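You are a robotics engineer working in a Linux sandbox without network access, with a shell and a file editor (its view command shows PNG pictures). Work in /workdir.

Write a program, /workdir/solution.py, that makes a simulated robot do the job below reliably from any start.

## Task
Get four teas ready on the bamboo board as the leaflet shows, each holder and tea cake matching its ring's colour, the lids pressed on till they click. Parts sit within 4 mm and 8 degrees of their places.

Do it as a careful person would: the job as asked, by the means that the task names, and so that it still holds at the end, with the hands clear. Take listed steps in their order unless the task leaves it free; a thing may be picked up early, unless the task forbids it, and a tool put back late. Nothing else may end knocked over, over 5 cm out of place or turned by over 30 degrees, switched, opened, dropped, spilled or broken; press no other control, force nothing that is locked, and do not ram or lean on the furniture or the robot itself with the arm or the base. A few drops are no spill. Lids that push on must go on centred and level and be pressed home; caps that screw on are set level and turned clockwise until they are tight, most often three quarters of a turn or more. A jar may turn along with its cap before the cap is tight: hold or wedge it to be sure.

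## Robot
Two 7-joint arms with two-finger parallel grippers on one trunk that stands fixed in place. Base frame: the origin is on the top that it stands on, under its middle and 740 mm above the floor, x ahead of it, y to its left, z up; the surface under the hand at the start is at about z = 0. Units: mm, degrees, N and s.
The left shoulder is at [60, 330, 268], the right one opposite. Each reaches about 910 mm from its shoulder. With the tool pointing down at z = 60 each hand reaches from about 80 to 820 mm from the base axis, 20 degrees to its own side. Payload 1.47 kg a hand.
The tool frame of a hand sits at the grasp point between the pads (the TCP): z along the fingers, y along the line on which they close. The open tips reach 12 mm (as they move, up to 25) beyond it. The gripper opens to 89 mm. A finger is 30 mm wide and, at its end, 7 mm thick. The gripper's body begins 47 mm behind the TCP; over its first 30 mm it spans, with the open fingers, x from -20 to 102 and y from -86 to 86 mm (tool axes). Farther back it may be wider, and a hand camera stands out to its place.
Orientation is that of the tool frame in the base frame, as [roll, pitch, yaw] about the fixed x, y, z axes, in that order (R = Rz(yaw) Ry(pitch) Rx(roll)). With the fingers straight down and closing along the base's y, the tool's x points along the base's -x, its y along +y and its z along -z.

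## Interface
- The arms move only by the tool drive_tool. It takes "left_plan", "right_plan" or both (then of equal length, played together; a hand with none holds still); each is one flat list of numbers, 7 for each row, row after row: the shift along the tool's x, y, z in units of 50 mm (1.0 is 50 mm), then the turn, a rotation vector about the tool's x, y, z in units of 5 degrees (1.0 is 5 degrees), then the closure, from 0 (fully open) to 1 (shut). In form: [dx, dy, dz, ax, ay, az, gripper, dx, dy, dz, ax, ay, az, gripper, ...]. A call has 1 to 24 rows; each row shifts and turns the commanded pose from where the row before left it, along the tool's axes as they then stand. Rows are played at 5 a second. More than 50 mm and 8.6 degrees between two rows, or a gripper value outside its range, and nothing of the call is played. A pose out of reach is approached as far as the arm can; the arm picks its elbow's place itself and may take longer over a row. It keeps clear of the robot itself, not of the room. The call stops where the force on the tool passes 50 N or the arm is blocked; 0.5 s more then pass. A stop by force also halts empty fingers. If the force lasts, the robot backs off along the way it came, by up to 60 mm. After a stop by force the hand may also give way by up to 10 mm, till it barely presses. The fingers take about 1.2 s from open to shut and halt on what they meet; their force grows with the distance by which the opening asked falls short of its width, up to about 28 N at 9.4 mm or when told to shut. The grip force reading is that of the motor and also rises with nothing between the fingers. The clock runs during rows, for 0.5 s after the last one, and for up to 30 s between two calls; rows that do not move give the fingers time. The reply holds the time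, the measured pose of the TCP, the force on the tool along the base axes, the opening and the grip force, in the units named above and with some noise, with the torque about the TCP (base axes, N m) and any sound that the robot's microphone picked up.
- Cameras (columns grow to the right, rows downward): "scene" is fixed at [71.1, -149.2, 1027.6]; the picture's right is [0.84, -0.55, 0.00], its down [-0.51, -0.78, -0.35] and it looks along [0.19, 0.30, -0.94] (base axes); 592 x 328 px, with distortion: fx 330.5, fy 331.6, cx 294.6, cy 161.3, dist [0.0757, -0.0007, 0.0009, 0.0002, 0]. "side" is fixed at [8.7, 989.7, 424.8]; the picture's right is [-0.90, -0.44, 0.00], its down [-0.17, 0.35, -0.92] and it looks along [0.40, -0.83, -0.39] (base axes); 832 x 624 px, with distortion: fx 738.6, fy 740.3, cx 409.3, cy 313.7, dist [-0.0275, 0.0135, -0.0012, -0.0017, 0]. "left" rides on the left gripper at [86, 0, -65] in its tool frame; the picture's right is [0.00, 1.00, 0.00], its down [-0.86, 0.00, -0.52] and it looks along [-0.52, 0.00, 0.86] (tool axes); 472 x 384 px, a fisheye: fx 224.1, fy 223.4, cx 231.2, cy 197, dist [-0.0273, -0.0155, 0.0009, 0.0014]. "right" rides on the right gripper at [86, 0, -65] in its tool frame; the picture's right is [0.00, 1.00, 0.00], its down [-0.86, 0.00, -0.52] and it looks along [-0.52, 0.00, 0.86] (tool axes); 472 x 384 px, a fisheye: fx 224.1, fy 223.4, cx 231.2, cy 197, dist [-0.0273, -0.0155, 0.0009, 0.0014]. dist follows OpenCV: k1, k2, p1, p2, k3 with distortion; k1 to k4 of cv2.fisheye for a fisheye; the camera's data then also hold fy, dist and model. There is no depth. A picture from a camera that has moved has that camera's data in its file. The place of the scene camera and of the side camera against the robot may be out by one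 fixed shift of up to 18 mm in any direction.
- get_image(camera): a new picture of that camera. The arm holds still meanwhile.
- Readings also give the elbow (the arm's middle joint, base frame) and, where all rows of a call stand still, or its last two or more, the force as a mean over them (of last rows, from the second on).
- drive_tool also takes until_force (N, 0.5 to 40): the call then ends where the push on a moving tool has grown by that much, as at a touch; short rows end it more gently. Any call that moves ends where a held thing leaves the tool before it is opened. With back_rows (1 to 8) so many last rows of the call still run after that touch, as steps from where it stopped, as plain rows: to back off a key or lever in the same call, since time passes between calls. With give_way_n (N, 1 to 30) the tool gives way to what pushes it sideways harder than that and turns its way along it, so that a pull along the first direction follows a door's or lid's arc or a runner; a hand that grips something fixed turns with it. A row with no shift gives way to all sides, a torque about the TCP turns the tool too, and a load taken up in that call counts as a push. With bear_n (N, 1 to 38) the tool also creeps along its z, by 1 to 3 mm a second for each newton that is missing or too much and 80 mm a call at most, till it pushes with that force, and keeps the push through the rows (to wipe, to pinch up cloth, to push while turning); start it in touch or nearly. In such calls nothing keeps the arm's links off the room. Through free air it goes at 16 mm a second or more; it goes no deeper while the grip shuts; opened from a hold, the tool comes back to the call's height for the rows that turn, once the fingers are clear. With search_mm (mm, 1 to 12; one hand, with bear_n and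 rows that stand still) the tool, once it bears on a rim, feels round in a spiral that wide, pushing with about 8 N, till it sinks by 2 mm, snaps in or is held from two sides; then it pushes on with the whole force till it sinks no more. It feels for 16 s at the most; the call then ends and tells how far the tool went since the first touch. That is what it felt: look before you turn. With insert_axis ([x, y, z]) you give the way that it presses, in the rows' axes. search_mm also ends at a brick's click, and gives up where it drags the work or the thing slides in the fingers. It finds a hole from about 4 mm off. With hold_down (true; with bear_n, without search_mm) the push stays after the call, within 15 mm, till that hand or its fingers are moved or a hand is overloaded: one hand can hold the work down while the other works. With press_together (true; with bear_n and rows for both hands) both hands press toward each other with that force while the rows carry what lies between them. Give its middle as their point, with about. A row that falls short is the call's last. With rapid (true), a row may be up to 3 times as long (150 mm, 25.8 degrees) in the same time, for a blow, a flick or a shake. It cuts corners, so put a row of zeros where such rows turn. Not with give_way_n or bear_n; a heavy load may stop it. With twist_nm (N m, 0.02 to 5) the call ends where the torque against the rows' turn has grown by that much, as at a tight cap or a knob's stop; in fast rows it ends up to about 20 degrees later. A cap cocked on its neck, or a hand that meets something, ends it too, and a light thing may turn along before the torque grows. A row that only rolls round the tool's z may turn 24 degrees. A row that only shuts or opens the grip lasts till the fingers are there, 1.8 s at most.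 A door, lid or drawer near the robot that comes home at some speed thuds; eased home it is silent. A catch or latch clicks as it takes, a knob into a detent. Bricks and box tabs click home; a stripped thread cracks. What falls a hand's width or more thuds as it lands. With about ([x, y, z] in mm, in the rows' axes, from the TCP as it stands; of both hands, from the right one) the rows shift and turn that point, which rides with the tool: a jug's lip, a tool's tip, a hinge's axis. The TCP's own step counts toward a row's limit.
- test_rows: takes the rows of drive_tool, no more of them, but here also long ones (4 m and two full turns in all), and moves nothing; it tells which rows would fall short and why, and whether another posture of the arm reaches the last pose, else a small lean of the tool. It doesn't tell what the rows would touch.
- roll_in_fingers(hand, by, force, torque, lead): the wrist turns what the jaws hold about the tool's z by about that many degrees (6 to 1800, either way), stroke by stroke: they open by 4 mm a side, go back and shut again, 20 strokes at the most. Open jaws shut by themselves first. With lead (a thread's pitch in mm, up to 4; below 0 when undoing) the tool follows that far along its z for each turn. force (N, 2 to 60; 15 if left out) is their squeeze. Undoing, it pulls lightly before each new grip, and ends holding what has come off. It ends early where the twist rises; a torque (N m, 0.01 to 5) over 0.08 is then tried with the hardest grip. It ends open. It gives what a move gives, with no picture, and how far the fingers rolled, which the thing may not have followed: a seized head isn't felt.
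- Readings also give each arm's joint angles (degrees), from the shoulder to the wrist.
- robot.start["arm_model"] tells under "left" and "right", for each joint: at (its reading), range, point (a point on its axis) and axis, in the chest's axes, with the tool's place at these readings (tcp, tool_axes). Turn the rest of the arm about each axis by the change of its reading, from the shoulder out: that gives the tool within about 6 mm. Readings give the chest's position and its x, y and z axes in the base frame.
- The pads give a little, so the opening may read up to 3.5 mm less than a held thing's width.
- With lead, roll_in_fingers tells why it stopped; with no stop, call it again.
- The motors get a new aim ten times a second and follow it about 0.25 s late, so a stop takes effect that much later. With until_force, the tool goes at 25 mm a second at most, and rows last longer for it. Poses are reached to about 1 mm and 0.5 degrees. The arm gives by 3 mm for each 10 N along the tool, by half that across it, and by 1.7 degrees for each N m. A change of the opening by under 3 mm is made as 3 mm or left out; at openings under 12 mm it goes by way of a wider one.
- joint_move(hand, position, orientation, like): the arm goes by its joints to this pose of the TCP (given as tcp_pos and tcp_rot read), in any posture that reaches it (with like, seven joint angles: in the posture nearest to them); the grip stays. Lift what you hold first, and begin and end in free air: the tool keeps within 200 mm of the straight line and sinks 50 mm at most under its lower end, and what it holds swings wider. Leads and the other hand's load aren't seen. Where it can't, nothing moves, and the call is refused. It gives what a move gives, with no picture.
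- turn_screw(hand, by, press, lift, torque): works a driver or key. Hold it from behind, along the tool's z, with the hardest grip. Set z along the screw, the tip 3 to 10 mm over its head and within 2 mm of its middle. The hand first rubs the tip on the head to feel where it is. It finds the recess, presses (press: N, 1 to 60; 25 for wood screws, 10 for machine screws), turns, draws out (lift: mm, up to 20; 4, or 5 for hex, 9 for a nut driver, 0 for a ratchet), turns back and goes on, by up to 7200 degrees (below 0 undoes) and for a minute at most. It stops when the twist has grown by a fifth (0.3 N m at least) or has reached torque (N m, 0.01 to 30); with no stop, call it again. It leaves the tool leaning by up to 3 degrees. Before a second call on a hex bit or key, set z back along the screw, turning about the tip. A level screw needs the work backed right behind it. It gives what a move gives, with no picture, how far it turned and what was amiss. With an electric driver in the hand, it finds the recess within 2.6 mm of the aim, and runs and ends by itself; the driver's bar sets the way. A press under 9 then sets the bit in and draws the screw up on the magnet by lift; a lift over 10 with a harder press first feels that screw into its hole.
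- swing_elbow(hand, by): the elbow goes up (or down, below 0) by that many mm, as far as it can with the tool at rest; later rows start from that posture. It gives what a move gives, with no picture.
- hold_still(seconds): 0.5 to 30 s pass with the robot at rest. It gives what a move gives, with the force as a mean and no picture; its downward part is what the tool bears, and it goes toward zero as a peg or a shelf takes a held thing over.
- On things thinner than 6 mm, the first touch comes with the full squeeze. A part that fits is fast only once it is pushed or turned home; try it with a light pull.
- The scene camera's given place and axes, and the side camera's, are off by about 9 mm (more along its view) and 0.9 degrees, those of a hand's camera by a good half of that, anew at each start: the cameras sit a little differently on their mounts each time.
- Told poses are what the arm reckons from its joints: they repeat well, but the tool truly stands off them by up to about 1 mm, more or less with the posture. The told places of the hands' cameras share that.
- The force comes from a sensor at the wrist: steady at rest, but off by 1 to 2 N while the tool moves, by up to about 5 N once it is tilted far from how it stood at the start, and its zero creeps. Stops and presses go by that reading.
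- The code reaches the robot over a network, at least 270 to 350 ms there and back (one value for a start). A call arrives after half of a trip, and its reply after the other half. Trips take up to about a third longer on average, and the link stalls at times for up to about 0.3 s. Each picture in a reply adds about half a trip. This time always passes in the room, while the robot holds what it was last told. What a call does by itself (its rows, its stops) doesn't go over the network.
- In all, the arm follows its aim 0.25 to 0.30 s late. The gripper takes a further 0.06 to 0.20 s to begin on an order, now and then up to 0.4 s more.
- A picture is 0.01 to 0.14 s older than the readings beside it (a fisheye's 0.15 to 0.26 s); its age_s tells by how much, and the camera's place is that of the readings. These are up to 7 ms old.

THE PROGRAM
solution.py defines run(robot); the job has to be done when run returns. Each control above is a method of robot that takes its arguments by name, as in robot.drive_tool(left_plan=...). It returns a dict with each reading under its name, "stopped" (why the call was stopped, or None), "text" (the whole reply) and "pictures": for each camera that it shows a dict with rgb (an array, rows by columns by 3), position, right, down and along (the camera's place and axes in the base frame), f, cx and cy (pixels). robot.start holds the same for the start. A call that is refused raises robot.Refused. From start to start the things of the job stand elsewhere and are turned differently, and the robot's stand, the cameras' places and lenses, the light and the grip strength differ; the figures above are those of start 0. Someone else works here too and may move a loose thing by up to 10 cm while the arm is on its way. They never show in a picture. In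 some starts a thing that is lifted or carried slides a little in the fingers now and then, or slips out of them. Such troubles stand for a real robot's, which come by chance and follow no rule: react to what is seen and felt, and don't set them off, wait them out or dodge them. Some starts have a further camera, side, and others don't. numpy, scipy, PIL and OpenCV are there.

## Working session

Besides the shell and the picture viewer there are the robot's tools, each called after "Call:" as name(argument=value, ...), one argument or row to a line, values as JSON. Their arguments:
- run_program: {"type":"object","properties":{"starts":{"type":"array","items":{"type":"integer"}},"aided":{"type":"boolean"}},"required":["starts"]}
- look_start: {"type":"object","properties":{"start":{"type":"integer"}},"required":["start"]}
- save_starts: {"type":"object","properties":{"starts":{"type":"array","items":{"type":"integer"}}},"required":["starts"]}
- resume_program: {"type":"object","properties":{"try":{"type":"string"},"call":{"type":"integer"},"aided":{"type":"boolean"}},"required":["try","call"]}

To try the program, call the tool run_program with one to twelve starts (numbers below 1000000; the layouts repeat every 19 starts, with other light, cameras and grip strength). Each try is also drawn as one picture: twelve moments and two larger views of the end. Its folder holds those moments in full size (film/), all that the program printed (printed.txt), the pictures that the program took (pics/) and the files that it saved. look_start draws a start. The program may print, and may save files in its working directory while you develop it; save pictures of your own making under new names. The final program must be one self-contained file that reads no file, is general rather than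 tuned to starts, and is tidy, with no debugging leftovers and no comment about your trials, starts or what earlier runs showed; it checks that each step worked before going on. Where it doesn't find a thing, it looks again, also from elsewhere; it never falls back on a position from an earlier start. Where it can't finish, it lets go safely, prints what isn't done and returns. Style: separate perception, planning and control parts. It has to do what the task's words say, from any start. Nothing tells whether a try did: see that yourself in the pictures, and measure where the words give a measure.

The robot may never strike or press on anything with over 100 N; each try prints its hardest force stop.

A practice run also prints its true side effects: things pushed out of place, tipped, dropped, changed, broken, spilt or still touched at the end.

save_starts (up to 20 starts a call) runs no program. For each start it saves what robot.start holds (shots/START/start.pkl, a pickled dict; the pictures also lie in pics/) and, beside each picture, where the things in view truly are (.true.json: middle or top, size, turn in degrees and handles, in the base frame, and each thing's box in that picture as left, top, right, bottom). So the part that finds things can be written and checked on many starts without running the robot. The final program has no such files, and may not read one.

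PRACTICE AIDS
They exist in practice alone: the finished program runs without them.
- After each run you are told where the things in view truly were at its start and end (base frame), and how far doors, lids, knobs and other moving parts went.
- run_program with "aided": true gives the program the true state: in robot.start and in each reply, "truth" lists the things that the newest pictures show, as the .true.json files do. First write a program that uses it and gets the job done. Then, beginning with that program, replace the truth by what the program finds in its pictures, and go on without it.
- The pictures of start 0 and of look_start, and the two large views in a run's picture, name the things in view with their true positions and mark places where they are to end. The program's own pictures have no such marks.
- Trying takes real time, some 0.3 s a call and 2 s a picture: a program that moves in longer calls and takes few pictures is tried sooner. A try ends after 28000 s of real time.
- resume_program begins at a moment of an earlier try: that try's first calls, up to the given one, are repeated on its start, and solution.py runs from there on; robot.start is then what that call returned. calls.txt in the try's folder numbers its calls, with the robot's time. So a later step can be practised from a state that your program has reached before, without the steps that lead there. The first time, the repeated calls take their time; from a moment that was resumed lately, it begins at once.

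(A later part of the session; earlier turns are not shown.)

```bash
cd /workdir && sed -n 420,720p src/b_perception.py
```

```text
            part = fit_part([view], part.at_level(level), others)
    return part


def fit_close(view, part, others):
    """A part that was seen from above, from close by: the two sights tell tray from table."""
    if part_edges(view, part, 1.5, others)[3] < 0.25:
        return part     # it is hidden from here
    levels = (TABLE_Z, TRAY_Z) if part.base[2] <= TRAY_Z else (part.base[2],)
    fits = [(guess, fit_part([view], guess, others, least_shown=0.2))
            for guess in map(part.at_level, levels)]
    guess, seen = min(fits, key=lambda fit: apart(fit[0].base, fit[1].base) - 3 * fit[1].match
                      + 0.2 * abs(fit[0].base[2] - part.base[2]))
    there = seen.match > 0.35 and apart(seen.base, guess.base) < 4
    return with_turn(view, seen, within=20) if there else None


def overlap(a, b):
    return apart(a.middle, b.middle) < a.radius + b.radius - 10


def find_parts(view, board, known):
    """The upright parts in the picture, other than those that are known already."""
    found = []
    for kind, circles in TELLING_CIRCLES.items():
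        colours, count = (RING_AT, 3) if kind in COLOURED else (['white'], 8)
        z, radius, _ = circles[0]
        for colour, seed in circle_seeds(view, colours, circles, count, matt=kind == 'cake'):
            part, others = Part(kind, colour, at_height(seed, TRAY_Z)), known + found
            inside = at_height(seed, z) + (radius - 5) * heading(np.arange(0, 360, 15.0))
            if (view.has_colour(colour, inside).mean() < 0.2
                    or any(overlap(part, other) for other in others)):
                continue
            part = fit_standing(view, part, board, others)
            if part.match > (0.8 if kind == 'lid' else GOOD_MATCH):
                part = with_turn(view, part, others)
                may_be_ring = kind == 'holder' and not part.handle_seen and board.covers(part.base)
                if not may_be_ring:
                    found.append(part)
    return found


def in_line(eye, point, part):
    """Whether the point is seen where the part is."""
    return np.linalg.norm(np.cross(unit(point - eye), part.middle - eye)) < 0.4 * part.radius


def fallen_guesses(view, model, board, known, count=8):
    """The likeliest poses of a fallen part, from its silhouettes at all slants and turns."""
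    step = model.radius / 8
    ticks = np.arange(-SEARCH_RANGE, SEARCH_RANGE, step)
    grid = np.stack(np.meshgrid(ticks, ticks, 0, indexing='ij'), -1)[:, :, 0]
    grid += at_height(view.eye, LYING_HEIGHT[model.kind])
    grid[..., 2] += np.where(board.covers(grid), BOARD_Z, TRAY_Z)
    tried = in_work_area(grid) & (unit(view.eye - grid)[..., 2] > 0.6)
    tried[tried] = view.has_colour(model.colour, grid[tried])
    tried[tried] = view.shows(grid[tried])
    if not tried.any():
        return []

    sights = unit(grid[tried] - view.eye)
    sideways = unit(np.cross(sights, (1, 0, 0)))
    fan = heading(np.arange(0, 360, 10.0))
    spokes = fan[:, :2] @ np.stack([sideways, np.cross(sights, sideways)], 1)
    radii = step * np.arange(1, 15)[:, None]
    points = np.float32(grid[tried][:, None, None] + radii * spokes[:, :, None])
    profile = view.sample(view.features[model.feature], points)
    fall = profile[..., :-2] - profile[..., 2:]
    fall = np.fft.rfft(fall / np.hypot(fall, 0.25), axis=1)

    slants, scores = (0, 30, 50, 70, 90), []
    for slant in slants:
        part = model.tipped((0, slant, 0))
        beside = beside_body(part, 1e4 * UP, part.middle + (radii * fan[:, None]).reshape(-1, 3))
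        edge = np.diff(beside.reshape(len(fan), -1)).astype(float)
        edge = np.fft.rfft(edge[:, 1:] + edge[:, :-1], axis=0)
        scores.append(np.fft.irfft((fall * edge.conj()).sum(2), axis=1))
    scores = np.hstack(scores)
    best = np.zeros(tried.shape)
    best[tried] = scores.max(1)
    peaks = np.flatnonzero((best == maximum_filter(best, 5))[tried])
    guesses = []
    for i in peaks[np.argsort(-best[tried][peaks])]:
        slant, turn = divmod(scores[i].argmax(), len(fan))
        middle = grid[tried][i]
        if len(guesses) < 2 * count and not any(in_line(view.eye, middle, p) for p in known):
            across, along = np.sin(np.radians(slants[slant])), np.cos(np.radians(slants[slant]))
            guesses += [model.lying(middle, across * spokes[i, turn] + sign * along * sights[i])
                        for sign in (-1, 1)]
    return guesses


def fit_fallen(views, guesses, board, known):
    """The best fit that one of the guesses leads to; only several views tell a part's height."""
    shifts = 15 * np.eye(3)[:2 + (len(views) > 1)]

    def fitted(guess, reaches):
        others = [part for part in known if apart(part.middle, guess.middle) < 140]
        return fit_part(views, guess, others, reaches, shifts, 25 * guess.frame.T[:2])

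    def merit(part):
        rests_on = (SEAT_Z['holder'], BOARD_Z) if board.covers(part.middle, 15) else (0, TRAY_Z)
        sunk, afloat = rests_on[0] - part.lowest, part.lowest - rests_on[1]
        return part.match - np.clip(sunk - 3, 0, 50) / 30 - np.clip(afloat - 3, 0, 10) / 60

    fits = [fitted(guess, guess.radius / np.array([4, 4, 8])) for guess in guesses]
    fits = [fitted(fit, (4, 3, 2, 1.5)) for fit in sorted(fits, key=merit)[-6:]]
    return max(fits, key=merit, default=None)


def how_it_lies(views, part, board, known):
    """A part that may lie any way up, from views all round; None if they do not bear it out."""
    guesses = [guess for view in views for guess in fallen_guesses(view, part, board, known)
               if apart(guess.middle, part.middle) < 50]
    part = fit_fallen(views, [part, *guesses], board, known)
    guesses = [part.lying(part.middle, turned(tilt * hinge) @ UP)
               for tilt, count in ((0, 1), (40, 6), (80, 10), (125, 8), (180, 1))
               for hinge in heading(np.arange(count) * 360 / count)]
    part = fit_fallen(views, [part, *guesses], board, known)
    level = level_under(views[0], part.lying(part.middle, UP), board)
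    middle = at_height(part.middle, level + part.height / 2)
    standing = fit_part(views, replace(part.lying(middle, UP), fallen=False), known)
    upside_down = fit_part(views, part.lying(middle, -UP), known)
    part = max(standing, upside_down, replace(part, match=part.match - 0.1), key=lambda p: p.match)
    if part.match < 0.62:
        return None
    return max((with_turn(view, part, known) for view in views), key=lambda p: p.handle_seen)


def fit_held(view, hold):
    """How a part lies in the fingers now, given how it lay; None if the picture does not tell.

    Parts slide mostly along the fingers. The tall ones may also rock between the pads.
    """
    x, y, z = view.tool.axes.T
    shifts = (0.3 * x, 0.5 * y, 3 * z)
    turns = {'cup': (1.5 * x, 2 * y), 'holder': (0.3 * x, 1.5 * y)}.get(hold.kind, ())
    best = before = fit_part([view], view.tool.carrying(hold), reaches=(), least_shown=0.2)
    for slide in (0, 4, -4, 8, -8):
        guess = replace(before, base=before.base + slide * z)
        part = fit_part([view], guess, shifts=shifts, turns=turns, least_shown=0.2)
        if part.match > best.match + 0.15:
            best = part
        if best.match > 0.7:
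            break
    if best.match < 0.45:
        return None
    ends = [np.array([part.base, part.on_axis(part.height)]) - view.eye for part in (before, best)]
    if np.linalg.norm(np.cross(unit(ends[0]), ends[1]), axis=1).max() < 1.3:
        best = replace(before, match=best.match)    # no slide shows across the line of sight
    return view.tool.hold_of(with_turn(view, best, within=20))


class Scene:
    """What is known to stand where."""

    def __init__(self):
        self.board = None
        self.loose = []
        self.placed = {}    # by kind and ring
        self.vacated = []   # places off the board from which parts were taken
        self.upset = False  # whether parts may have fallen
        self.false_leads = []   # what seemed to be a fallen part and was none

    def parts(self, *but):
        return [part for part in self.loose + list(self.placed.values()) if part not in but]

    def stack(self, ring):
        return [self.placed[kind, ring] for kind in STEPS if (kind, ring) in self.placed]

    def missing(self):
        return [(kind, ring) for kind in STEPS for ring in RING_AT
                if (kind, ring) not in self.placed]

    def update(self, view):
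        """Finds the loose parts in a picture and forgets those that are plainly gone."""
        for part in list(self.loose):
            others = self.parts(part)
            if (part.fallen or apart(part.base, view.eye) > 260
                    or part_edges(view, part, 1.5, others)[3] < 0.7):
                continue
            seen = fit_standing(view, part, self.board, others)
            if seen.match < 0.35:
                self.loose.remove(part)
            elif seen.match > GOOD_MATCH and (seen.seen_over < 1.1 * part.seen_over
                                              or apart(seen.base, part.base) > 3):
                self.loose[self.loose.index(part)] = with_turn(view, seen, others)
        self.loose += [replace(part, fallen=self.upset)
                       for part in find_parts(view, self.board, self.parts())]

    def look_for_fallen(self, view, kind):
        """Notes what looks most like a fallen part, for each part of a kind that is not found."""
        for colour in self.unfound(kind):
            model = Part(kind, colour, np.zeros(3), fallen=True)
            guesses = fallen_guesses(view, model, self.board, self.parts() + self.false_leads)
            part = fit_fallen([view], guesses, self.board, self.parts())
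            if part and part.match > 0.4:
                self.loose.append(part)

    def fallen(self):
        return [part for part in self.loose if part.fallen]

    def pick(self, part):
        self.loose.remove(part)
        if not part.fallen and not self.board.covers(part.base):
            self.vacated.append(part.base)

    def again(self, part):
        """The present entry of a loose part; None if it has gone from its place."""
        same = [p for p in self.loose
                if str(p) == str(part) and apart(p.base, part.base) < 8 and not p.fallen]
        return same[0] if same else None

    def supply(self, kind, ring):
        """The loose parts that would do for a ring; of a coloured kind, only the surest one."""
        parts = [p for p in self.loose
                 if p.kind == kind and p.colour in (ring, 'white') and not p.fallen]
        parts.sort(key=lambda part: part.seen_over / 1000 - part.match)
        lacking = sum(key[0] == kind for key in self.missing())
        return parts[:1 if kind in COLOURED else lacking]

    def unfound(self, kind):
        """The colours in which fewer loose parts of a kind are known than the rings lack."""
        wanted = Counter(ring if kind in COLOURED else 'white'
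                         for lacking, ring in self.missing() if lacking == kind)
        return list(wanted - Counter(part.colour for part in self.loose if part.kind == kind))

    def seat(self, part, ring, turn):
        """The part as it is to stand at the ring, on what is there already."""
        middle = self.board.ring(ring)
        if part.kind in RESTS_ON:
            below = self.placed[RESTS_ON[part.kind], ring].base
            middle = (middle + below) / 2 if part.kind == 'cup' else below
        return Part(part.kind, part.colour, at_height(middle, SEAT_Z[part.kind]), turned(turn * UP))

    def best_middle(self, ring):
        """Where the cup has to stand for it and its cake to be nearest to their places."""
        holder, cup, cake = self.stack(ring)[:3]
        return (2 * self.board.ring(ring) + holder.base + cup.base - cake.base) / 3

    def move_cup(self, ring, middle):
        """Notes that a cup now stands there, with all that is in it and on it."""
        shift = at_height(middle - self.placed['cup', ring].base, 0)
        for part in self.stack(ring)[1:]:
            part.base = part.base + shift

    def misfit(self, kind, ring):
        """How far a placed part is from its place, as a share of what the task allows."""
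        part = self.placed[kind, ring]
        shift = apart(part.base, self.board.ring(ring))
        if kind in RESTS_ON:
            shift = max(shift, apart(part.base, self.placed[RESTS_ON[kind], ring].base))
        skew = abs(wrap(part.turn - self.board.turn)) if kind == 'holder' else 0
        return max(shift / ALLOWED_SHIFT, skew / ALLOWED_TURN)

    def worth_mending(self, kind, ring):
        """Whether a placed part is off by enough to be moved; a lid is moved with cup and cake."""
        part = self.placed[kind, ring]
        if kind == 'holder':
            return self.misfit(kind, ring) > GOOD_FIT[kind]
        if kind == 'lid':
            worst = max(self.misfit(moved, ring) for moved in STEPS[1:])
            return worst > GOOD_FIT[kind] and apart(part.base, self.best_middle(ring)) > 1
        return apart(part.base, self.seat(part, ring, 0).base) / ALLOWED_SHIFT > GOOD_FIT[kind]

    def refit_board(self, view, hiding=()):
        board = fit_board(view, self.board, self.parts() + list(hiding), least=0.4)
        if board:
            self.move_board(board)
        return board is not None

    def move_board(self, board):
        spin = turned((board.turn - self.board.turn) * UP)
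        for part in self.placed.values():
            part.base = board.centre + spin @ (part.base - self.board.centre)
            part.frame = spin @ part.frame
        self.board = board

    def refit_placed(self, view, kind, ring, hiding=()):
        """Measures a placed part anew; tells whether it was found in its place."""
        part = self.placed[kind, ring]
        others = self.parts(*self.stack(ring)) + list(hiding)
        if kind == 'cup':
            others.append(self.placed['holder', ring])
        seen = fit_part([view], part, others, reaches=(8, 5, 3, 1.5))
        if seen.match > 0.5:
            if kind in ('cup', 'lid'):
                self.move_cup(ring, seen.base)
            self.placed[kind, ring] = with_turn(view, seen, others)
        return seen.match > 0.5

    def unplace(self, kind, ring):
        """Forgets that a part is in its place, and all that was on it."""
        for above in STEPS[STEPS.index(kind):]:
            self.placed.pop((above, ring), None)
```

```bash
cd /workdir && cat src/f_job.py
```

```text
# =================================================================================================
# The job
# =================================================================================================

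CARRY_PACE = 30.0
MOST_PLACINGS = 4
MOST_RIGHTINGS = 5
MOST_SETBACKS = 8   # in a row, without a further part getting into its place
# Places from which a hand looks round: x, y outward from the board's middle, z, turn outward.
SURVEY = ((320, 330, 260, 90), (230, 170, 220, 0))
SEARCH = ((330, 60, 260, -90), (400, 280, 260, 140), (250, 520, 260, 0), (300, 480, 260, -60),
          (400, 100, 220, 110), (260, 60, 200, 20))


class Job:
    def __init__(self, robot):
        self.arms = [Arm(robot, 'right'), Arm(robot, 'left')]
        self.arm = None         # the one at work; the other is parked
        self.scene = Scene()
        self.transfer = None    # the plan for the part that was taken last
        self.hold = None        # the part in the hand, in the tool frame
        self.placings = Counter()   # by kind and ring
        self.given_up = []      # plans that did not work out
        self.shaken = False     # whether a falling part may have struck those in place

    # ---- getting to know the table --------------------------------------------------------------

    def use(self, arm):
        if arm is not self.arm:
            for other in self.arms:
                if other is not arm:
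                    other.park()
            self.arm = arm

    def look_from(self, pose):
        self.arm.go(pose, pace=CARRY_PACE if self.hold else 45)
        return self.arm.look()

    def hiding(self, view):
        return [view.tool.carrying(self.hold)] if self.hold else []

    def locate_board(self):
        for x, y in ((300, 20), (300, 160), (300, -120), (230, 60), (380, -40)):
            view = self.look_from(Pose.of((x, y, 260), 90 * self.arm.side))
            board = find_board(view, self.hiding(view), least=0.3)
            if board:
                return board
        raise Setback('the board is not to be seen')

    def calibrate_camera(self):
        """Finds how the camera sits on the hand, from views of the board all round."""
        arm, board = self.arm, self.scene.board or self.locate_board()
        views = []
        for wrist, across, z in ((-110, -45, 130), (0, 0, 200), (0, 50, 130), (110, 45, 130)):
            turn = azimuth(board.centre - arm.shoulder) - wrist * arm.side
            place = at_height(board.centre + across * heading(turn + 90), z)
            views.append(self.look_from(Pose.of(place, turn)))
        correction, self.scene.board = calibrate(views, board)
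        if correction is None:
            raise Setback('the views of the board disagree')
        arm.correction = correction

    def survey(self, arm, place):
        """Looks over the table from a place on an arm's side; gives the view, if it gets there."""
        x, y, z, turn = place
        self.use(arm)
        pose = Pose.of((x, self.scene.board.centre[1] + y * arm.side, z), turn * arm.side)
        if not arm.can_go(pose):
            return None
        view = self.look_from(pose)
        self.scene.update(view)
        return view

    def search(self, kind):
        """Looks round with both hands till all the loose parts of a kind are found, and stand."""
        scene = self.scene
        arms = sorted(self.arms, key=lambda arm: arm is not self.arm)
        scene.false_leads = []
        self.attend_to_fallen()
        for places, arm in product((SURVEY, SEARCH), arms):
            for place in places:
                view = scene.unfound(kind) and self.survey(arm, place)
                if view and scene.upset:
                    self.follow_up(view, kind)
        scene.upset |= bool(scene.unfound(kind))

    # ---- taking a part --------------------------------------------------------------------------

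    def arms_for(self, part):
        return sorted(self.arms, key=lambda arm: apart(arm.shoulder, part.base))

    def pairs(self, kind):
        """The loose parts of a kind with the rings that they would do for, the handiest first."""
        scene = self.scene

        def effort(pair):
            part, ring = pair
            return (not scene.board.covers(part.base), self.arms_for(part)[0] is not self.arm,
                    apart(part.base, scene.board.ring(ring)))

        return sorted(((part, ring) for ring in RING_AT if (kind, ring) not in scene.placed
                       for part in scene.supply(kind, ring)), key=effort)

    def plans(self, part, ring):
        """The plans that an arm can carry out; that arm is then the one at work."""
        for arm in self.arms_for(part):
            refused = list(self.given_up)
            for transfer in transfers(self.scene, part, ring, arm.shoulder):
                if not any(map(transfer.resembles, refused)):
                    self.use(arm)
                    way = arm.route_to(transfer.grasp) + way_on(arm.shoulder, self.scene, transfer)
                    if arm.reaches(way, GRIP[part.kind].wide):
                        yield transfer
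                    refused.append(transfer)

    def approach(self, kind):
        """Brings a hand over a part that it has just seen there, and gives the plan for it."""
        for _ in range(6):
            self.search(kind)
            pairs = self.pairs(kind)
            if not pairs:
                raise Setback(f'no {kind} is found that could be taken')
            transfer = next((plan for pair in pairs for plan in self.plans(*pair)), None)
            if transfer is None:
                if not self.stand_elsewhere(pairs[0][0]):
                    raise Setback(f'no hand can take the {pairs[0][0]}')
                continue
            self.arm.gap_asked = GRIP[kind].wide
            self.scene.update(self.look_from(transfer.grasp.at_height(TRAVEL_Z)))
            transfer = revised(self.scene, transfer)
            if transfer:
                return transfer
        raise Setback(f'the {kind} does not stay where it was seen')

    def descend(self, transfer):
        """Goes down to the part, seeing on the way that it is still there; gives the plan anew."""
        arm, part = self.arm, transfer.part
        for height in (reach_in(part) + 12, 0):
            pose = transfer.grasp.shifted(height * UP)
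            if arm.feel_to(pose, force=4):
                raise Setback(f'something is in the way to the {part}')
            arm.follow([pose], within=1.2)
            seen = fit_close(arm.look(), transfer.part, self.scene.parts(part))
            if seen is None:
                raise Setback(f'the {part} is not where it was')
            transfer = transfer.aimed_at(seen)
        return transfer

    def close_on(self, transfer, hold):
        self.arm.grip(grip_of(hold).shut)
        if not self.arm.holds:
            raise Setback(f'the fingers missed the {hold}')
        self.transfer, self.hold = transfer, hold
        self.given_up.pop()

    def take(self, transfer):
        arm, part = self.arm, transfer.part
        self.given_up.append(transfer)  # unless it comes to a grip
        transfer = self.descend(transfer)
        self.close_on(transfer, hold_after_grip(transfer, arm.pose))
        self.scene.pick(part)
        arm.rise_to(carry_height(self.hold))
        self.check_hold(arm.look())

    def check_hold(self, view):
        """Makes sure that the part is in the hand, and sees whether it has slid."""
        if not self.arm.holds:
            raise Setback(f'the {self.hold} has slipped out')
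        self.hold = fit_held(view, self.hold) or self.hold

    # ---- putting it in place --------------------------------------------------------------------

    def seat(self):
        return self.scene.seat(self.hold, self.transfer.ring, self.transfer.turn)

    def release_pose(self):
        return release_pose(self.hold, self.seat())

    def carry(self):
        """Carries the part to just above its seat, measuring both on the way."""
        arm, scene, kind = self.arm, self.scene, self.hold.kind
        height = carry_height(self.hold)
        arm.go(beside(self.release_pose(), kind, height), height, CARRY_PACE)
        view = arm.look()
        self.check_hold(view)
        found = scene.refit_board(view, self.hiding(view))
        if kind in RESTS_ON:
            found = scene.refit_placed(view, RESTS_ON[kind], self.transfer.ring, self.hiding(view))
        if not found:
            raise Setback(f'the place for the {self.hold} is not where it was')
        arm.follow([self.release_pose().at_height(carry_height(self.hold))], CARRY_PACE)
        for _ in range(3):
            above = self.release_pose().shifted(GRIP[kind].entry * UP)
            if arm.feel_to(above, force=4):
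                raise Setback(f'something is in the way of the {self.hold}')
            arm.follow([above], within=0.9)
            self.check_hold(arm.look())
            if apart(self.release_pose().position, above.position) < 0.8:
                break

    def set_down(self):
        """Lowers the part into its seat and lets go of it."""
        arm, kind = self.arm, self.hold.kind
        goal = self.release_pose()
        arm.heard = ''
        if not arm.feel_to(goal.shifted(4 * UP), force=4, pace=3):
            depth, force = (0, 2) if kind == 'cake' else (4, 3)
            arm.feel_to(goal.shifted(-depth * UP), force, pace=1.2)
        if kind == 'lid':
            self.press_home()
        elif arm.pose.position[2] > goal.position[2] + 6:
            raise Setback(f'the {self.hold} does not go in')
        if kind == 'cake':
            self.drop_cake()
        else:
            arm.grip(GRIP[kind].wide)
        key = kind, self.transfer.ring
        self.scene.placed[key], self.hold = self.seat(), None
        self.placings[key] += 1
        arm.follow([goal.shifted(25 * UP)], pace=8)

    def drop_cake(self):
        """Opens no wider than the cup has room for, and feels that the cake has gone."""
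        for gap in (29, 32):
            self.arm.grip(gap)
            self.arm.grip(GRIP['cake'].shut)
            if not self.arm.holds:
                return
        raise Setback('the cake does not leave the fingers')

    def press_home(self):
        """Presses down in steps, keeping the hand from wandering, till the lid clicks."""
        arm = self.arm
        start, idle = arm.pose, arm.force[2]
        for _ in range(16):
            if 'snap' in arm.heard or arm.force[2] - idle > 30:
                break
            drift = at_height(start.position - arm.pose.position, 0)
            arm.nudge(0.8 * drift - 2 * UP)
        arm.follow([start.at_height(arm.pose.position[2] + 0.5)])
        if 'snap' not in arm.heard:
            raise Setback('the lid does not click')

    def check_placed(self, kind, ring):
        """Measures the part from above; one that is not at its ring is no longer counted."""
        if not self.seen_in_place(kind, ring):
            self.scene.unplace(kind, ring)
            raise Setback(f'the {kind} at the {ring} ring is not in place')

    def seen_in_place(self, kind, ring):
        arm, scene = self.arm, self.scene
        poses = [beside(Pose.of(scene.board.ring(ring), arm.aim.turn + swing), kind, TRAVEL_Z)
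                 for swing in (0, 60, -60, 120, -120)]
        for pose in islice(filter(arm.can_go, poses), 2):
            view = self.look_from(pose)
            scene.refit_board(view)
            if kind == 'cake':
                scene.refit_placed(view, 'cup', ring)
            if scene.refit_placed(view, kind, ring):
                return True
        return False

    def centre_cake(self, ring):
        """Slides a cake that came to rest off the middle there, under the shut finger tips."""
        arm, scene = self.arm, self.scene
        cake, cup = scene.placed['cake', ring], scene.placed['cup', ring]
        touch = Pose.of(cake.on_axis(cake.height + tip_reach(0)), arm.aim.turn)
        arm.grip(0)
        arm.go(touch.at_height(125), 125, within=1.2)
        arm.feel_to(touch.shifted(5 * UP), force=4)
        if arm.feel_to(touch.shifted(-4 * UP), force=3, pace=1.2):
            arm.nudge(-1.2 * UP)
            pressing = arm.aim
            for point in centring_stroke(cake.base, cup.base, scene.board.ring(ring)):
                arm.follow([pressing.shifted(at_height(point - cake.base, 0))], pace=1.5)
        arm.rise_to(125, pace=8)

    def centre_cup(self, ring):
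        """Takes a closed cup by its lid, lifts it a little and sets it down in the middle."""
        arm, scene, grip = self.arm, self.scene, GRIP['lid']
        lid = scene.placed['lid', ring]
        transfer = Transfer(lid, ring, grasp_pose(lid, arm.aim.turn, (0, 0, 0)), lid.turn)
        arm.gap_asked = grip.wide
        arm.go(transfer.grasp.at_height(TRAVEL_Z))
        transfer = self.descend(transfer)
        place = replace(lid, base=at_height(scene.best_middle(ring), lid.base[2]))
        goal = pose_for(hold_after_grip(transfer, arm.pose), place)
        arm.grip(grip.shut)
        arm.follow([arm.aim.shifted(3 * UP), goal.shifted(3 * UP)], pace=2, within=0.9)
        arm.feel_to(goal.shifted(-3 * UP), force=2, pace=1.2)
        arm.grip(grip.wide)
        arm.rise_to(TRAVEL_Z)

    def correct(self, kind, ring):
        """Has a part that is not well in its place moved there, or taken and set down anew."""
        scene, key = self.scene, (kind, ring)
        centre = {'cake': self.centre_cake, 'lid': self.centre_cup}.get(kind)
        while scene.worth_mending(*key) and self.placings[key] < MOST_PLACINGS:
            if centre is None:
                scene.loose.append(scene.placed.pop(key))
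                return
            self.placings[key] += 1
            centre(ring)
            self.check_placed(*key)

    # ---- fallen parts ---------------------------------------------------------------------------

    def follow_up(self, view, kind):
        """Goes after what the view shows that may be a fallen part of that kind."""
        self.attend_to_fallen()
        self.scene.look_for_fallen(view, kind)
        self.attend_to_fallen()

    def attend_to_fallen(self):
        """Stands up the parts that have fallen; one that is hemmed in has to wait for room."""
        for part in self.scene.fallen():
            for _ in range(MOST_RIGHTINGS):
                part = part and self.examine(part)
                if not part or not part.fallen:
                    break
                part = self.stand_elsewhere(part)

    def examine(self, part):
        """Sees from all round how a part lies; None if it is not there."""
        scene = self.scene
        self.use(self.arms_for(part)[0])
        self.arm.gap_asked = OPEN
        poses = filter(self.arm.can_go, viewpoints(scene, part, self.arm.shoulder))
        views = [self.look_from(pose) for pose in islice(poses, 3)]
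        scene.loose.remove(part)
        seen = len(views) > 1 and how_it_lies(views, part, scene.board, scene.parts())
        if seen:
            scene.loose.append(seen)
        else:
            scene.false_leads.append(part)
        return seen

    def plan_righting(self, part):
        for arm in self.arms_for(part):
            refused = list(self.given_up)
            for grasp, releases in rightings(self.scene, part, arm.shoulder, self.given_up):
                transfer = Transfer(part, None, grasp, 0)
                if releases and not any(map(transfer.resembles, refused)):
                    self.use(arm)
                    way = [*arm.route_to(backed_off(grasp), TURNING_Z), grasp]
                    for release in releases if arm.reaches(way) else ():
                        onward = route(arm.shoulder, grasp, release, TURNING_Z)
                        if arm.reaches([*way, *onward, backed_off(release)]):
                            return transfer, release
                    refused.append(transfer)
        return None, None

    def stand_elsewhere(self, part):
        """Takes a part that has fallen or stands awkwardly, and stands it where there is room.

        Gives the part as it is put down; None if no hand can take it.
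        """
        part.fallen, part.capsized = True, part.tilt > MOST_SLANT
        transfer, release = self.plan_righting(part)
        if transfer is None:
            return None
        arm, grasp = self.arm, transfer.grasp
        self.given_up.append(transfer)  # unless it comes to a grip
        arm.gap_asked = grip_of(part).wide
        arm.go(backed_off(grasp), TURNING_Z, within=1.2)
        if arm.feel_to(grasp, force=5):
            raise Setback(f'something is in the way to the {part}')
        self.close_on(transfer, grasp.hold_of(part))
        self.scene.pick(part)
        arm.rise_to(TURNING_Z)
        return self.put_down(release)

    def put_down(self, goal):
        """Sets the part down elsewhere than in its seat, and draws the fingers back."""
        arm, part = self.arm, goal.carrying(self.hold)
        arm.go(goal.shifted(30 * UP), TURNING_Z, CARRY_PACE)
        arm.feel_to(goal.shifted(-UP), force=3, pace=3)
        arm.grip(grip_of(part).wide)
        self.hold = None
        self.scene.loose.append(part)
        arm.follow([backed_off(arm.aim)], pace=8)
        arm.rise_to(TURNING_Z)
        return part

    # ---- when a step goes wrong -----------------------------------------------------------------

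    def put_back(self):
        self.given_up.append(self.transfer)
        self.put_down(pose_for(self.hold, self.transfer.part))

    def recover(self, setbacks):
        """Gets the hand clear and the knowledge of the table up to date."""
        arm, scene = self.arm, self.scene
        arm.aim = arm.pose
        arm.grip(arm.gap_asked)
        lost = None if arm.holds else self.hold
        if lost:
            self.hold, self.shaken, scene.upset = None, True, True
        if arm.holds and not self.hold:
            arm.grip(min(arm.gap + 16, OPEN))
        arm.rise_to(TURNING_Z, pace=15)
        if scene.board is None:
            return
        if self.hold is None:
            view = arm.look()
            scene.update(view)
            if lost:
                self.look_in_seats(lost)
                self.follow_up(view, lost.kind)
        if setbacks > 1:
            scene.move_board(self.locate_board())
        if self.hold and (setbacks > 2 or self.hold.fallen):
            self.put_back()
            self.inspect()

    def look_in_seats(self, part):
        """Sees whether a part that slipped out has fallen into a place for its kind."""
        scene = self.scene
        for kind, ring in scene.missing():
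            if (kind == part.kind and part.colour in (ring, 'white')
                    and part.colour in scene.unfound(kind)):
                scene.placed[kind, ring] = scene.seat(part, ring, self.transfer.turn)
                if not self.seen_in_place(kind, ring):
                    scene.unplace(kind, ring)
                elif kind == 'lid':     # it has yet to be pressed on
                    scene.loose.append(scene.placed.pop((kind, ring)))
                else:
                    self.correct(kind, ring)

    def inspect(self):
        """Sees that the uppermost part at each ring is still well in its place."""
        for ring in RING_AT:
            stack = self.scene.stack(ring)
            if stack:
                self.use(self.arms_for(stack[-1])[0])
                self.check_placed(stack[-1].kind, ring)
                self.correct(stack[-1].kind, ring)
        self.shaken = False

    # ---- the whole ------------------------------------------------------------------------------

    def get_ready(self):
        for arm in self.arms:
            if not arm.correction.any():
                self.use(arm)
                self.calibrate_camera()
                for place in SURVEY:
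                    self.survey(arm, place)

    def place_next(self):
        if self.hold is None:
            self.take(self.approach(self.scene.missing()[0][0]))
        kind, ring = self.hold.kind, self.transfer.ring
        self.carry()
        self.set_down()
        self.check_placed(kind, ring)
        self.correct(kind, ring)
        if self.shaken:
            self.inspect()

    def work(self):
        """Places part after part, till all are seen in place or too much has gone wrong."""
        setbacks, fewest, upset = 0, len(self.scene.missing()), False
        while setbacks <= MOST_SETBACKS:
            try:
                if upset:
                    upset = False
                    self.recover(setbacks)
                self.get_ready()
                if not self.scene.missing():
                    self.inspect()
                    return
                self.place_next()
            except Setback as setback:
                print(f'Setback: {setback}.')
                setbacks, upset = setbacks + 1, True
            if len(self.scene.missing()) < fewest and not upset:
                setbacks, fewest = 0, len(self.scene.missing())

    def leave(self):
        """Lets go safely and takes the hands away."""
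        try:
            self.recover(0)
            if self.hold:
                self.put_back()
            self.arm.gap_asked = OPEN
            self.arm.park()
        except Setback as setback:
            print(f'The hand could not be taken away: {setback}.')

    def report(self):
        for kind, ring in self.scene.missing():
            print(f'Not done: the {kind} at the {ring} ring.')
        off = [key for key in self.scene.placed if self.scene.misfit(*key) > 1]
        for kind, ring in off:
            print(f'Not done: the {kind} at the {ring} ring is too far from its place.')
        if not self.scene.missing() and not off:
            print('All four teas are ready.')


def run(robot):
    job = Job(robot)
    job.work()
    job.leave()
    job.report()
```

```bash
cd /workdir && cat src/d_planning.py src/e_control.py
```

```text
# =================================================================================================
# Planning
# =================================================================================================

WRIST_LIMIT = 158.0     # how far the camera's side may turn from pointing away from the shoulder
ELBOW_ROOM = 195.0      # nearer to its shoulder than this, a hand only moves straight in and out
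TRAVEL_Z = 150.0        # an empty hand at this height clears everything that stands on the table
TURNING_Z = 210.0       # and at this height, a hand that leans far over with a part in it
MOST_SLANT = 60.0       # of the hand


def wrist_angle(shoulder, pose):
    return wrap(pose.turn - azimuth(pose.position - shoulder))


def route(shoulder, start, goal, height, wrist=None):
    """Way points up to the height, round the shoulder and down, never winding up the wrist."""
    def kept_off(point):
        radius = apart(point, shoulder)
        return point + max(ELBOW_ROOM - radius, 0) * heading(azimuth(point - shoulder))

    leave, arrive = (pose.at_height(max(height, pose.position[2])) for pose in (start, goal))
    a, b = kept_off(leave.position), kept_off(arrive.position)
    first, last = wrist_angle(shoulder, start), wrist_angle(shoulder, goal)
    if wrist is not None:
        first = wrist + wrap(first - wrist)
    count = int(max(np.linalg.norm(b - a) / 130, abs(last - first) / 60)) + 1
    across = []
    for t in np.linspace(0, 1, count + 1):
        position = kept_off(a + t * (b - a))
        turn = azimuth(position - shoulder) + first + t * (last - first)
        across.append(Pose.of(position, turn, start.lean + t * (goal.lean - start.lean)))
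    return [leave, *across, arrive, goal]


@dataclass
class Grip:
    """How a kind of part is handled."""
    wide: float         # opening on the way down
    shut: float         # opening that is asked for, to hold it
    width: float        # opening when it is held
    contact: float      # height on the part at which the pads bear
    overlap: float      # how far the tips reach below that
    most_lean: int
    aside: float        # how far the hand keeps back from the seat while the camera measures it
    entry: float        # height over the release at which it is still clear of what takes it
    drop: float = 0.0   # height over the seat at which it is let go
    off_axis: float = 0.0   # of a part that is pinched by its wall: where, and how steep that is
    slope: float = 0.0


GRIP = {
    'holder': Grip(wide=78, shut=54, width=60, contact=40, overlap=17, most_lean=30, aside=0,
                   entry=18),
    'cup': Grip(wide=24, shut=0, width=6, contact=62, overlap=9, most_lean=10, aside=40,
                entry=46, off_axis=28.1, slope=11),     # a squeeze across it would crush it
    'cake': Grip(wide=44, shut=22, width=26.5, contact=8, overlap=5, most_lean=10, aside=75,
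                 entry=30, drop=48),     # the fingers fit no deeper into the cup
    'lid': Grip(wide=62, shut=46, width=52.4, contact=14, overlap=6, most_lean=10, aside=75,
                entry=12),
}
# A fallen part is taken at any slant, near a corner of the pads.
RIGHTING_GRIP = {
    'holder': replace(GRIP['holder'], shut=52, contact=28, overlap=8, most_lean=180),
    'cup': replace(GRIP['cup'], contact=66, overlap=6, most_lean=50, off_axis=28.5),
    'cake': replace(GRIP['cake'], overlap=4, most_lean=180),
    'lid': replace(GRIP['lid'], overlap=3.5),
}
SKIRT_GRIP = replace(GRIP['lid'], wide=88, shut=66, width=72, contact=3, overlap=5, most_lean=180)


def grip_of(part):
    if part.fallen and part.kind == 'lid' and part.capsized:
        return SKIRT_GRIP
    return (RIGHTING_GRIP if part.fallen else GRIP)[part.kind]


@dataclass
class Transfer:
    part: Part
    ring: str
    grasp: Pose
    turn: float     # of the part when it is in place

    def resembles(self, other):
        return (overlap(self.part, other.part)
                and np.linalg.norm(self.grasp.lean - other.grasp.lean) < 5
                and abs(wrap(self.grasp.turn - other.grasp.turn)) < 25)

    def aimed_at(self, part):
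        return replace(self, part=part, grasp=grasp_pose(part, self.grasp.turn, self.grasp.lean))


def reach_in(part):
    """How far the finger tips reach below the top of a part."""
    grip = GRIP[part.kind]
    return part.height - grip.contact + grip.overlap


def grasp_leans(kind):
    grip = GRIP[kind]
    return [(roll, pitch, 0) for roll in {grip.slope, -grip.slope}
            for pitch in range(-grip.most_lean, grip.most_lean + 1, 10)]


def grasp_pose(part, turn, lean):
    grip = GRIP[part.kind]
    to_wall = grip.off_axis * np.sign(lean[0]) * heading(turn - 90)
    pose = Pose.of(part.on_axis(grip.contact) + to_wall, turn, lean)
    overlap = grip.overlap - 15 * np.tan(np.radians(abs(lean[1])))
    return pose.shifted((overlap - tip_reach(grip.width)) * pose.axes[:, 2])


def hold_after_grip(transfer, tool):
    """How the part will lie in the tool frame, once the fingers have drawn it to their middle."""
    hold, planned = tool.hold_of(transfer.part), transfer.grasp.hold_of(transfer.part)
    hold.base[1] = planned.base[1]
    return planned if GRIP[hold.kind].off_axis else hold


def pose_for(hold, place):
    """The tool's pose that brings a held part to a place."""
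    axes = place.frame @ hold.frame.T
    return Pose(place.base - axes @ hold.base, axes)


def release_pose(hold, seat):
    if hold.kind == 'cake':     # the fingers go straight into the cup, however the cake lies
        upright = Pose.of(seat.base, pose_for(hold, seat).turn)
        seat = replace(seat, frame=upright.axes @ hold.frame)
    return pose_for(hold, seat).shifted(GRIP[hold.kind].drop * UP)


def carry_height(hold):
    """Height of the tool at which a held part passes over the cups."""
    return max(TRAVEL_Z, 100 + hold.base[2])


def beside(pose, kind, z):
    """The pose at height z from which the camera looks down on the place under the given one."""
    return pose.at_height(z).shifted(-GRIP[kind].aside * heading(pose.turn))


def column(middle, radius, top):
    """Points on the wall and the top of an upright cylinder."""
    spokes = heading(np.linspace(0, 360, int(radius) + 6, endpoint=False))
    rings = [(radius, z) for z in np.arange(top, 0, -8.0)] + [(radius / 2, top)]
    return np.vstack([at_height(middle, z) + r * spokes for r, z in rings])


def column_round(part):
    tilt = np.radians(part.tilt)
    across, along = np.sin(tilt), abs(np.cos(tilt))
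    return column(part.middle, part.radius + across * part.height / 2,
                  part.middle[2] + along * part.height / 2 + across * part.radius)


def handle_points(part):
    return part.to_world(np.vstack([HANDLE + (dx, dy, 2) for dx in (-3, 3) for dy in (-4, 4)]))


def obstacle_points(parts, board):
    """Points on all that a hand must keep clear of: parts, board, leaflet, mast and pedestals."""
    points = [column_round(part) for part in parts]
    points += [handle_points(part) for part in parts if part.kind == 'holder']
    points += [column(pedestal, 50, 270) for pedestal in PEDESTALS]
    points += [column((0, 0), 35, 330), column((0, 0), 58, 110), column((55, 0), 32, 110)]
    y, z = np.meshgrid(board.centre[1] + np.arange(-260, 261, 12.0), np.arange(0, 280, 12.0))
    points.append(np.stack([LEAFLET_X + LEAFLET_SLOPE * z, y, z], -1).reshape(-1, 3))
    corners = BOARD_HALF * [(1, 1), (1, -1), (-1, -1), (-1, 1), (1, 1)]
    corners = board.centre + corners @ heading(np.array([board.turn, board.turn + 90]))
    points += [np.linspace(a, b, 32) for a, b in zip(corners, corners[1:])]
    return np.vstack(points)


def hand_boxes(gap):
    return np.concatenate([gripper_boxes(gap), CAMERA_AND_WRIST])


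def hand_corners(pose, gap):
    corners = np.array([corner for box in hand_boxes(gap) for corner in product(*box.T)])
    return pose.position + corners @ pose.axes.T


def clear_of_ground(pose, gap, board):
    corners = hand_corners(pose, gap)
    return (corners[:, 2] > np.where(board.covers(corners, 5), BOARD_Z, TRAY_Z) + 0.5).all()


def clearance(pose, gap, obstacles):
    boxes = hand_boxes(gap)[:, :, None]
    local = (obstacles - pose.position) @ pose.axes
    local = local[(np.abs(local - (30, 0, -110)) < (100, 110, 170)).all(1)]
    outside = np.maximum(boxes[:, 0] - local, local - boxes[:, 1]).clip(0)
    return np.sqrt((outside ** 2).sum(-1).min(initial=400))


def awkwardness(shoulder, pose, gaps, obstacles):
    """What speaks against a pose: a wound wrist, little room, a folded arm; inf if it won't do."""
    wrist = abs(wrist_angle(shoulder, pose))
    if wrist > WRIST_LIMIT:
        return np.inf
    room = min(clearance(pose, gap, obstacles) for gap in gaps)
    folded = max(188 - apart(pose.position - 150 * pose.axes[:, 2], shoulder), 0)
    return (wrist / 150) ** 4 + 6 / min(room, 15) + folded / 8 if room > 2.5 else np.inf


def obstacles_round(scene, part):
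    points = obstacle_points(scene.parts(part), scene.board)
    return np.vstack([points, handle_points(part)]) if part.kind == 'holder' else points


def transfers(scene, part, ring, shoulder):
    """Ways for one arm to take a part and set it in its place, the best first."""
    grip, options = GRIP[part.kind], []
    at_source = obstacles_round(scene, part)
    at_seat = obstacle_points(scene.parts(part, *scene.stack(ring)), scene.board)
    inward = azimuth(scene.board.centre - scene.board.ring(ring))

    def trouble_at_seat(grasp, turn):
        hold = grasp.hold_of(part)
        release = release_pose(hold, scene.seat(part, ring, turn))
        look = beside(release, part.kind, carry_height(hold))
        return (awkwardness(shoulder, release, [grip.wide], at_seat)
                + awkwardness(shoulder, look, [grip.width], at_seat)
                + (part.kind == 'lid') * abs(wrap(release.turn - inward)) / 60)

    turns = np.arange(0, 360, 10.0)
    for lean in grasp_leans(part.kind):
        grasps = [grasp_pose(part, turn, lean) for turn in turns]
        if part.kind != 'holder':
            troubles = [trouble_at_seat(grasps[0], part.turn + spin) for spin in turns]
        for grasp in grasps:
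            cost = awkwardness(shoulder, grasp, (grip.wide, grip.width), at_source)
            cost += abs(lean[1]) / 7
            if np.isinf(cost):
                continue
            if part.kind == 'holder':
                turn = scene.board.turn
                cost += trouble_at_seat(grasp, turn)
            else:
                turn = part.turn + turns[np.argmin(troubles)] - grasp.turn
                cost += min(troubles)
            options.append((cost, Transfer(part, ring, grasp, turn)))
    return [option for cost, option in sorted(options, key=lambda o: o[0]) if np.isfinite(cost)]


def revised(scene, transfer):
    """The same plan for the part as it is seen now; None if that plan no longer does."""
    part = scene.again(transfer.part)
    if part is None or abs(wrap(part.turn - transfer.part.turn)) > 8:
        return None
    transfer = transfer.aimed_at(part)
    room = clearance(transfer.grasp, GRIP[part.kind].wide, obstacles_round(scene, part))
    return transfer if room > 1.5 else None


def way_on(shoulder, scene, transfer):
    """Way points from the grasp to the place."""
    hold = transfer.grasp.hold_of(transfer.part)
    release = release_pose(hold, scene.seat(transfer.part, transfer.ring, transfer.turn))
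    height = carry_height(hold)
    look = beside(release, hold.kind, height)
    return route(shoulder, transfer.grasp, look, height) + [release.at_height(height), release]


def centring_stroke(cake, cup, ring):
    """The two points to which a cake is dragged, for it and its cup to end in the ring's middle.

    The cup comes along till it has used up its play; only then does the cake slide in it.
    """
    way, off = unit(at_height(cup - cake, 0)), at_height(cup - ring, 0)
    room = np.sqrt(max(CUP_PLAY ** 2 - np.cross(off, way)[2] ** 2, 0)) - off @ way
    return cup + max(room, 0) * way, ring


# ---- fallen parts -------------------------------------------------------------------------------

def viewpoints(scene, part, shoulder):
    """Poses by a part, as low as there is room for, that show it from different sides."""
    obstacles = obstacle_points([part, *scene.parts()], scene.board)

    def suits(pose):
        sight = np.linspace(pose.position + pose.axes @ CAMERA_AT, part.middle, 40)
        return (clearance(pose, OPEN, obstacles) > 18
                and not any(other.contains(sight).any() for other in scene.parts(part)))

    for wrist in (0, 115, -115, 60, -60, 150, -150):
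        turn = azimuth(part.middle - shoulder) + wrist
        poses = [Pose.of(part.middle + back * heading(turn) + rise * UP, turn)
                 for back, rise in ((35, 45), (35, 80), (0, 80), (0, 120), (-40, 150))]
        yield from islice(filter(suits, poses), 1)


def backed_off(pose):
    return pose.shifted(-45 * pose.axes[:, 2])


def slanted_grasps(part, aside):
    """Grasps across the part's wall from all sides, with the pads set aside by that much."""
    grip = grip_of(part)
    inward = -part.frame[:, 2] if grip.off_axis else -UP
    for turn, roll, pitch in product(range(0, 360, 10), {grip.slope, -grip.slope},
                                     range(-grip.most_lean, grip.most_lean + 1, 10)):
        axes = part.frame @ Pose.of(UP, turn, (roll, 0, 0)).axes @ turned((0, pitch, 0))
        if -axes[2, 2] > np.cos(np.radians(MOST_SLANT + 2)):
            to_wall = grip.off_axis * np.sign(roll) * heading(turn - 90)
            across = np.clip(12 * inward @ axes[:, 0] + aside, -12, 12)
            on_pad = (across, 0, tip_reach(grip.width) - grip.overlap)
            yield Pose(part.to_world(grip.contact * UP + to_wall) - axes @ on_pad, axes)


def best_first(options, cost):
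    """The options in the order of their cost, without those that won't do."""
    costs = np.array([cost(option) for option in options])
    return [options[i] for i in np.argsort(costs) if np.isfinite(costs[i])]


def upright_release(hold):
    """The hand's lean that sets a held part most gently on its feet, and what speaks against it.

    Where the hand cannot lean far enough, the part is left to tip the rest of the way.
    """
    lean = pose_for(hold, replace(hold, frame=np.eye(3))).lean
    options = []
    for slant in np.arange(30, MOST_SLANT + 1, 5):
        pose = Pose.of(UP, 0, unit(lean) * min(slant, np.linalg.norm(lean)))
        part = pose.carrying(hold)
        drop = max(part.lowest + 3 - hand_corners(pose, grip_of(hold).wide)[:, 2].min(), 0)
        pose = pose.shifted(drop * UP - at_height(part.middle, part.lowest))
        cost = part.tilt / 20 + (part.tilt / 35) ** 4 + drop / 8 + np.linalg.norm(pose.lean) / 60
        options.append((cost, pose))
    return min(options, key=lambda option: option[0])


def rightings(scene, part, shoulder, given_up):
    """Ways for one arm to take a part and stand it on a vacated place, as (grasp, releases)."""
    grip, others = grip_of(part), scene.parts(part)
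    failed = [plan.grasp.axes[:, 1] for plan in given_up if overlap(plan.part, part)]
    at_source, elsewhere = obstacles_round(scene, part), obstacle_points(others, scene.board)
    spots = [spot for spot in scene.vacated
             if all(apart(spot, p.middle) > part.radius + p.radius + 25 for p in others)]

    def trouble(grasp):
        if not clear_of_ground(grasp, grip.wide, scene.board):
            return np.inf
        return (max(awkwardness(shoulder, pose, (grip.wide, grip.width), at_source)
                    for pose in (grasp, backed_off(grasp)))
                + upright_release(grasp.hold_of(part))[0]
                + 2 * sum(abs(closing @ grasp.axes[:, 1]) > 0.85 for closing in failed))

    def releases(grasp):
        release = upright_release(grasp.hold_of(part))[1]
        poses = [Pose(spot + spin @ release.position, spin @ release.axes) for spot in spots
                 for spin in turned(np.arange(0, 360, 30)[:, None] * UP)]
        best = best_first(poses, lambda pose: awkwardness(shoulder, pose, [grip.wide], elsewhere)
                          + apart(pose.position, grasp.position) / 500)
        return [pose for pose in best[:3] if clear_of_ground(pose, grip.wide, scene.board)]

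    for asides in ((0,), (-10, 10)):
        grasps = [grasp for aside in asides for grasp in slanted_grasps(part, aside)]
        yield from ((grasp, releases(grasp)) for grasp in best_first(grasps, trouble))


# =================================================================================================
# Control
# =================================================================================================

ROW_SHIFT, ROW_TURN = 50.0, 5.0     # units of a row
MOST_ROWS = 24
LEAST_GRIP = 1.2
LOW_ELBOW = 520.0
PARKED_JOINTS = [-45, 0, 0, 120, 0, 60, 45]     # all far from their ends


class Setback(Exception):
    """A step did not work out; the job looks round and tries again."""


class Arm:
    """One arm with its gripper and camera."""

    def __init__(self, robot, name):
        self.robot, self.name = robot, name
        self.reply = robot.start
        self.shoulder = at_height(robot.start['arm_model'][name]['point'][0], 0)
        self.side = 1 if name == 'left' else -1
        self.aim, self.gap_asked = self.pose, OPEN
        self.correction = np.zeros(6)
        self.heard = ''

    def reading(self, name):
        return np.array(self.reply[f'{self.name}_{name}'], float)

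    @property
    def pose(self):
        axes = Rotation.from_euler('xyz', self.reading('tcp_rot'), degrees=True).as_matrix()
        return Pose(self.reading('tcp_pos'), axes)

    @property
    def gap(self):
        return float(self.reading('finger_gap'))

    @property
    def force(self):
        return self.reading('contact_force')

    @property
    def holds(self):
        """Whether the fingers bear on something."""
        return self.gap > 2.5 and self.reading('finger_force') > LEAST_GRIP

    def look(self):
        picture = self.robot.get_image(camera=self.name)['pictures'][self.name]
        return View(picture, self.pose, self.gap, self.correction)

    def route_to(self, goal, height=TRAVEL_Z):
        wrist = self.side * self.reading('joint angles')[6]
        return route(self.shoulder, self.aim, goal, height, wrist)

    def rows(self, way, gap, shift=45.0, turn=8.0):
        """Rows that lead from the present aim through the way points."""
        rows, here = [], self.aim
        for pose in way:
            move, spin = pose.position - here.position, rotation_vector(here.axes.T @ pose.axes)
            size = max(np.linalg.norm(move) / shift, np.linalg.norm(spin) / turn)
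            count = int(np.ceil(size - 1e-6))
            for i in range(count):
                axes = here.axes @ turned(spin * i / count)
                rows.append([*(move @ axes / count / ROW_SHIFT), *(spin / count / ROW_TURN),
                             1 - gap / OPEN])
            here = pose
        return rows

    def rest(self, count=3):
        return [[0.0] * 6 + [1 - self.gap_asked / OPEN]] * count

    def plan_of(self, rows):
        return {f'{self.name}_plan': [float(number) for row in rows for number in row]}

    def reaches(self, way, gap=OPEN):
        rows = self.rows(way, gap, shift=400, turn=120) or self.rest()
        return 'every row is in reach' in self.robot.test_rows(**self.plan_of(rows))['text']

    def can_go(self, goal):
        return (abs(wrist_angle(self.shoulder, goal)) <= WRIST_LIMIT
                and self.reaches(self.route_to(goal), self.gap_asked))

    def play(self, rows, **options):
        """Plays the rows; gives the reason if they were stopped."""
        for first in range(0, len(rows), MOST_ROWS):
            self.reply = self.robot.drive_tool(**self.plan_of(rows[first:first + MOST_ROWS]),
                                               **options)
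            self.heard += str(self.reply.get('heard') or '')
            if self.reply['stopped']:
                self.aim = self.pose
                return self.reply['stopped']
        return None

    def follow(self, way, pace=45.0, within=3.0):
        """Goes through the way points and works off the error that is left at the last."""
        stopped = self.play(self.rows(way, self.gap_asked, pace) + self.rest())
        if stopped:
            raise Setback(f'the {self.name} arm stopped: {stopped}')
        self.aim = goal = way[-1]
        for _ in range(3):
            error = goal.position - self.pose.position
            skew = rotation_vector(self.pose.axes.T @ goal.axes)
            if np.linalg.norm(error) > 15 or np.linalg.norm(skew) > 5:
                self.aim = self.pose
                raise Setback(f'the {self.name} arm fell short')
            if np.linalg.norm(error * (1, 1, 0.5)) < within and np.abs(skew).max() < within / 2:
                break
            shift, spin = 0.7 * error @ goal.axes / ROW_SHIFT, 0.7 * skew / ROW_TURN
            self.play([[*shift, *spin, 1 - self.gap_asked / OPEN]] + self.rest())

    def raise_elbow(self):
        """Work close to the shoulder swings the elbow down, which cuts short the arm's reach."""
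        if self.reading('elbow')[2] < LOW_ELBOW and 20 < abs(self.reading('joint angles')[2]) < 160:
            self.reply = self.robot.swing_elbow(hand=self.name, by=400)

    def go(self, goal, height=TRAVEL_Z, pace=45.0, within=3.0):
        self.raise_elbow()
        self.follow(self.route_to(goal, height), pace, within)

    def park(self):
        """Goes out to the side, where the upper arm stands upright and can be unwound."""
        self.go(Pose.of((380, 650 * self.side, 260), 90 * self.side))
        if abs(self.reading('joint angles')[2]) > 30:
            self.reply = self.robot.joint_move(
                hand=self.name, position=self.reading('tcp_pos').tolist(),
                orientation=self.reading('tcp_rot').tolist(), like=PARKED_JOINTS)
            self.aim = self.pose

    def rise_to(self, z, pace=25.0):
        """Goes up, gently at first; aslant only where the arm would be in its own way."""
        if z > self.aim.position[2] + 15:
            self.follow([self.aim.shifted(14 * UP)], pace=8)
        if z > self.aim.position[2]:
            outward = heading(azimuth(self.aim.position - self.shoulder))
            bends = [self.aim.shifted(step * outward + abs(step) * UP) for step in (0, 30, -30, 60)]
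            ways = [[bend, bend.at_height(z)] for bend in bends]
            self.follow(next(filter(self.reaches, ways), ways[0]), pace)

    def feel_to(self, goal, force, pace=5.0):
        """Moves toward the goal till the push grows by the force; tells whether it did."""
        touched = self.play(self.rows([goal], self.gap_asked, pace), until_force=force)
        if not touched:
            self.aim = goal
        return bool(touched)

    def grip(self, gap):
        self.gap_asked = gap
        for _ in range(3):
            if not self.play(self.rest()):
                break

    def nudge(self, shift):
        goal = self.aim.shifted(shift)
        if not self.play(self.rows([goal], self.gap_asked) + self.rest()):
            self.aim = goal
```

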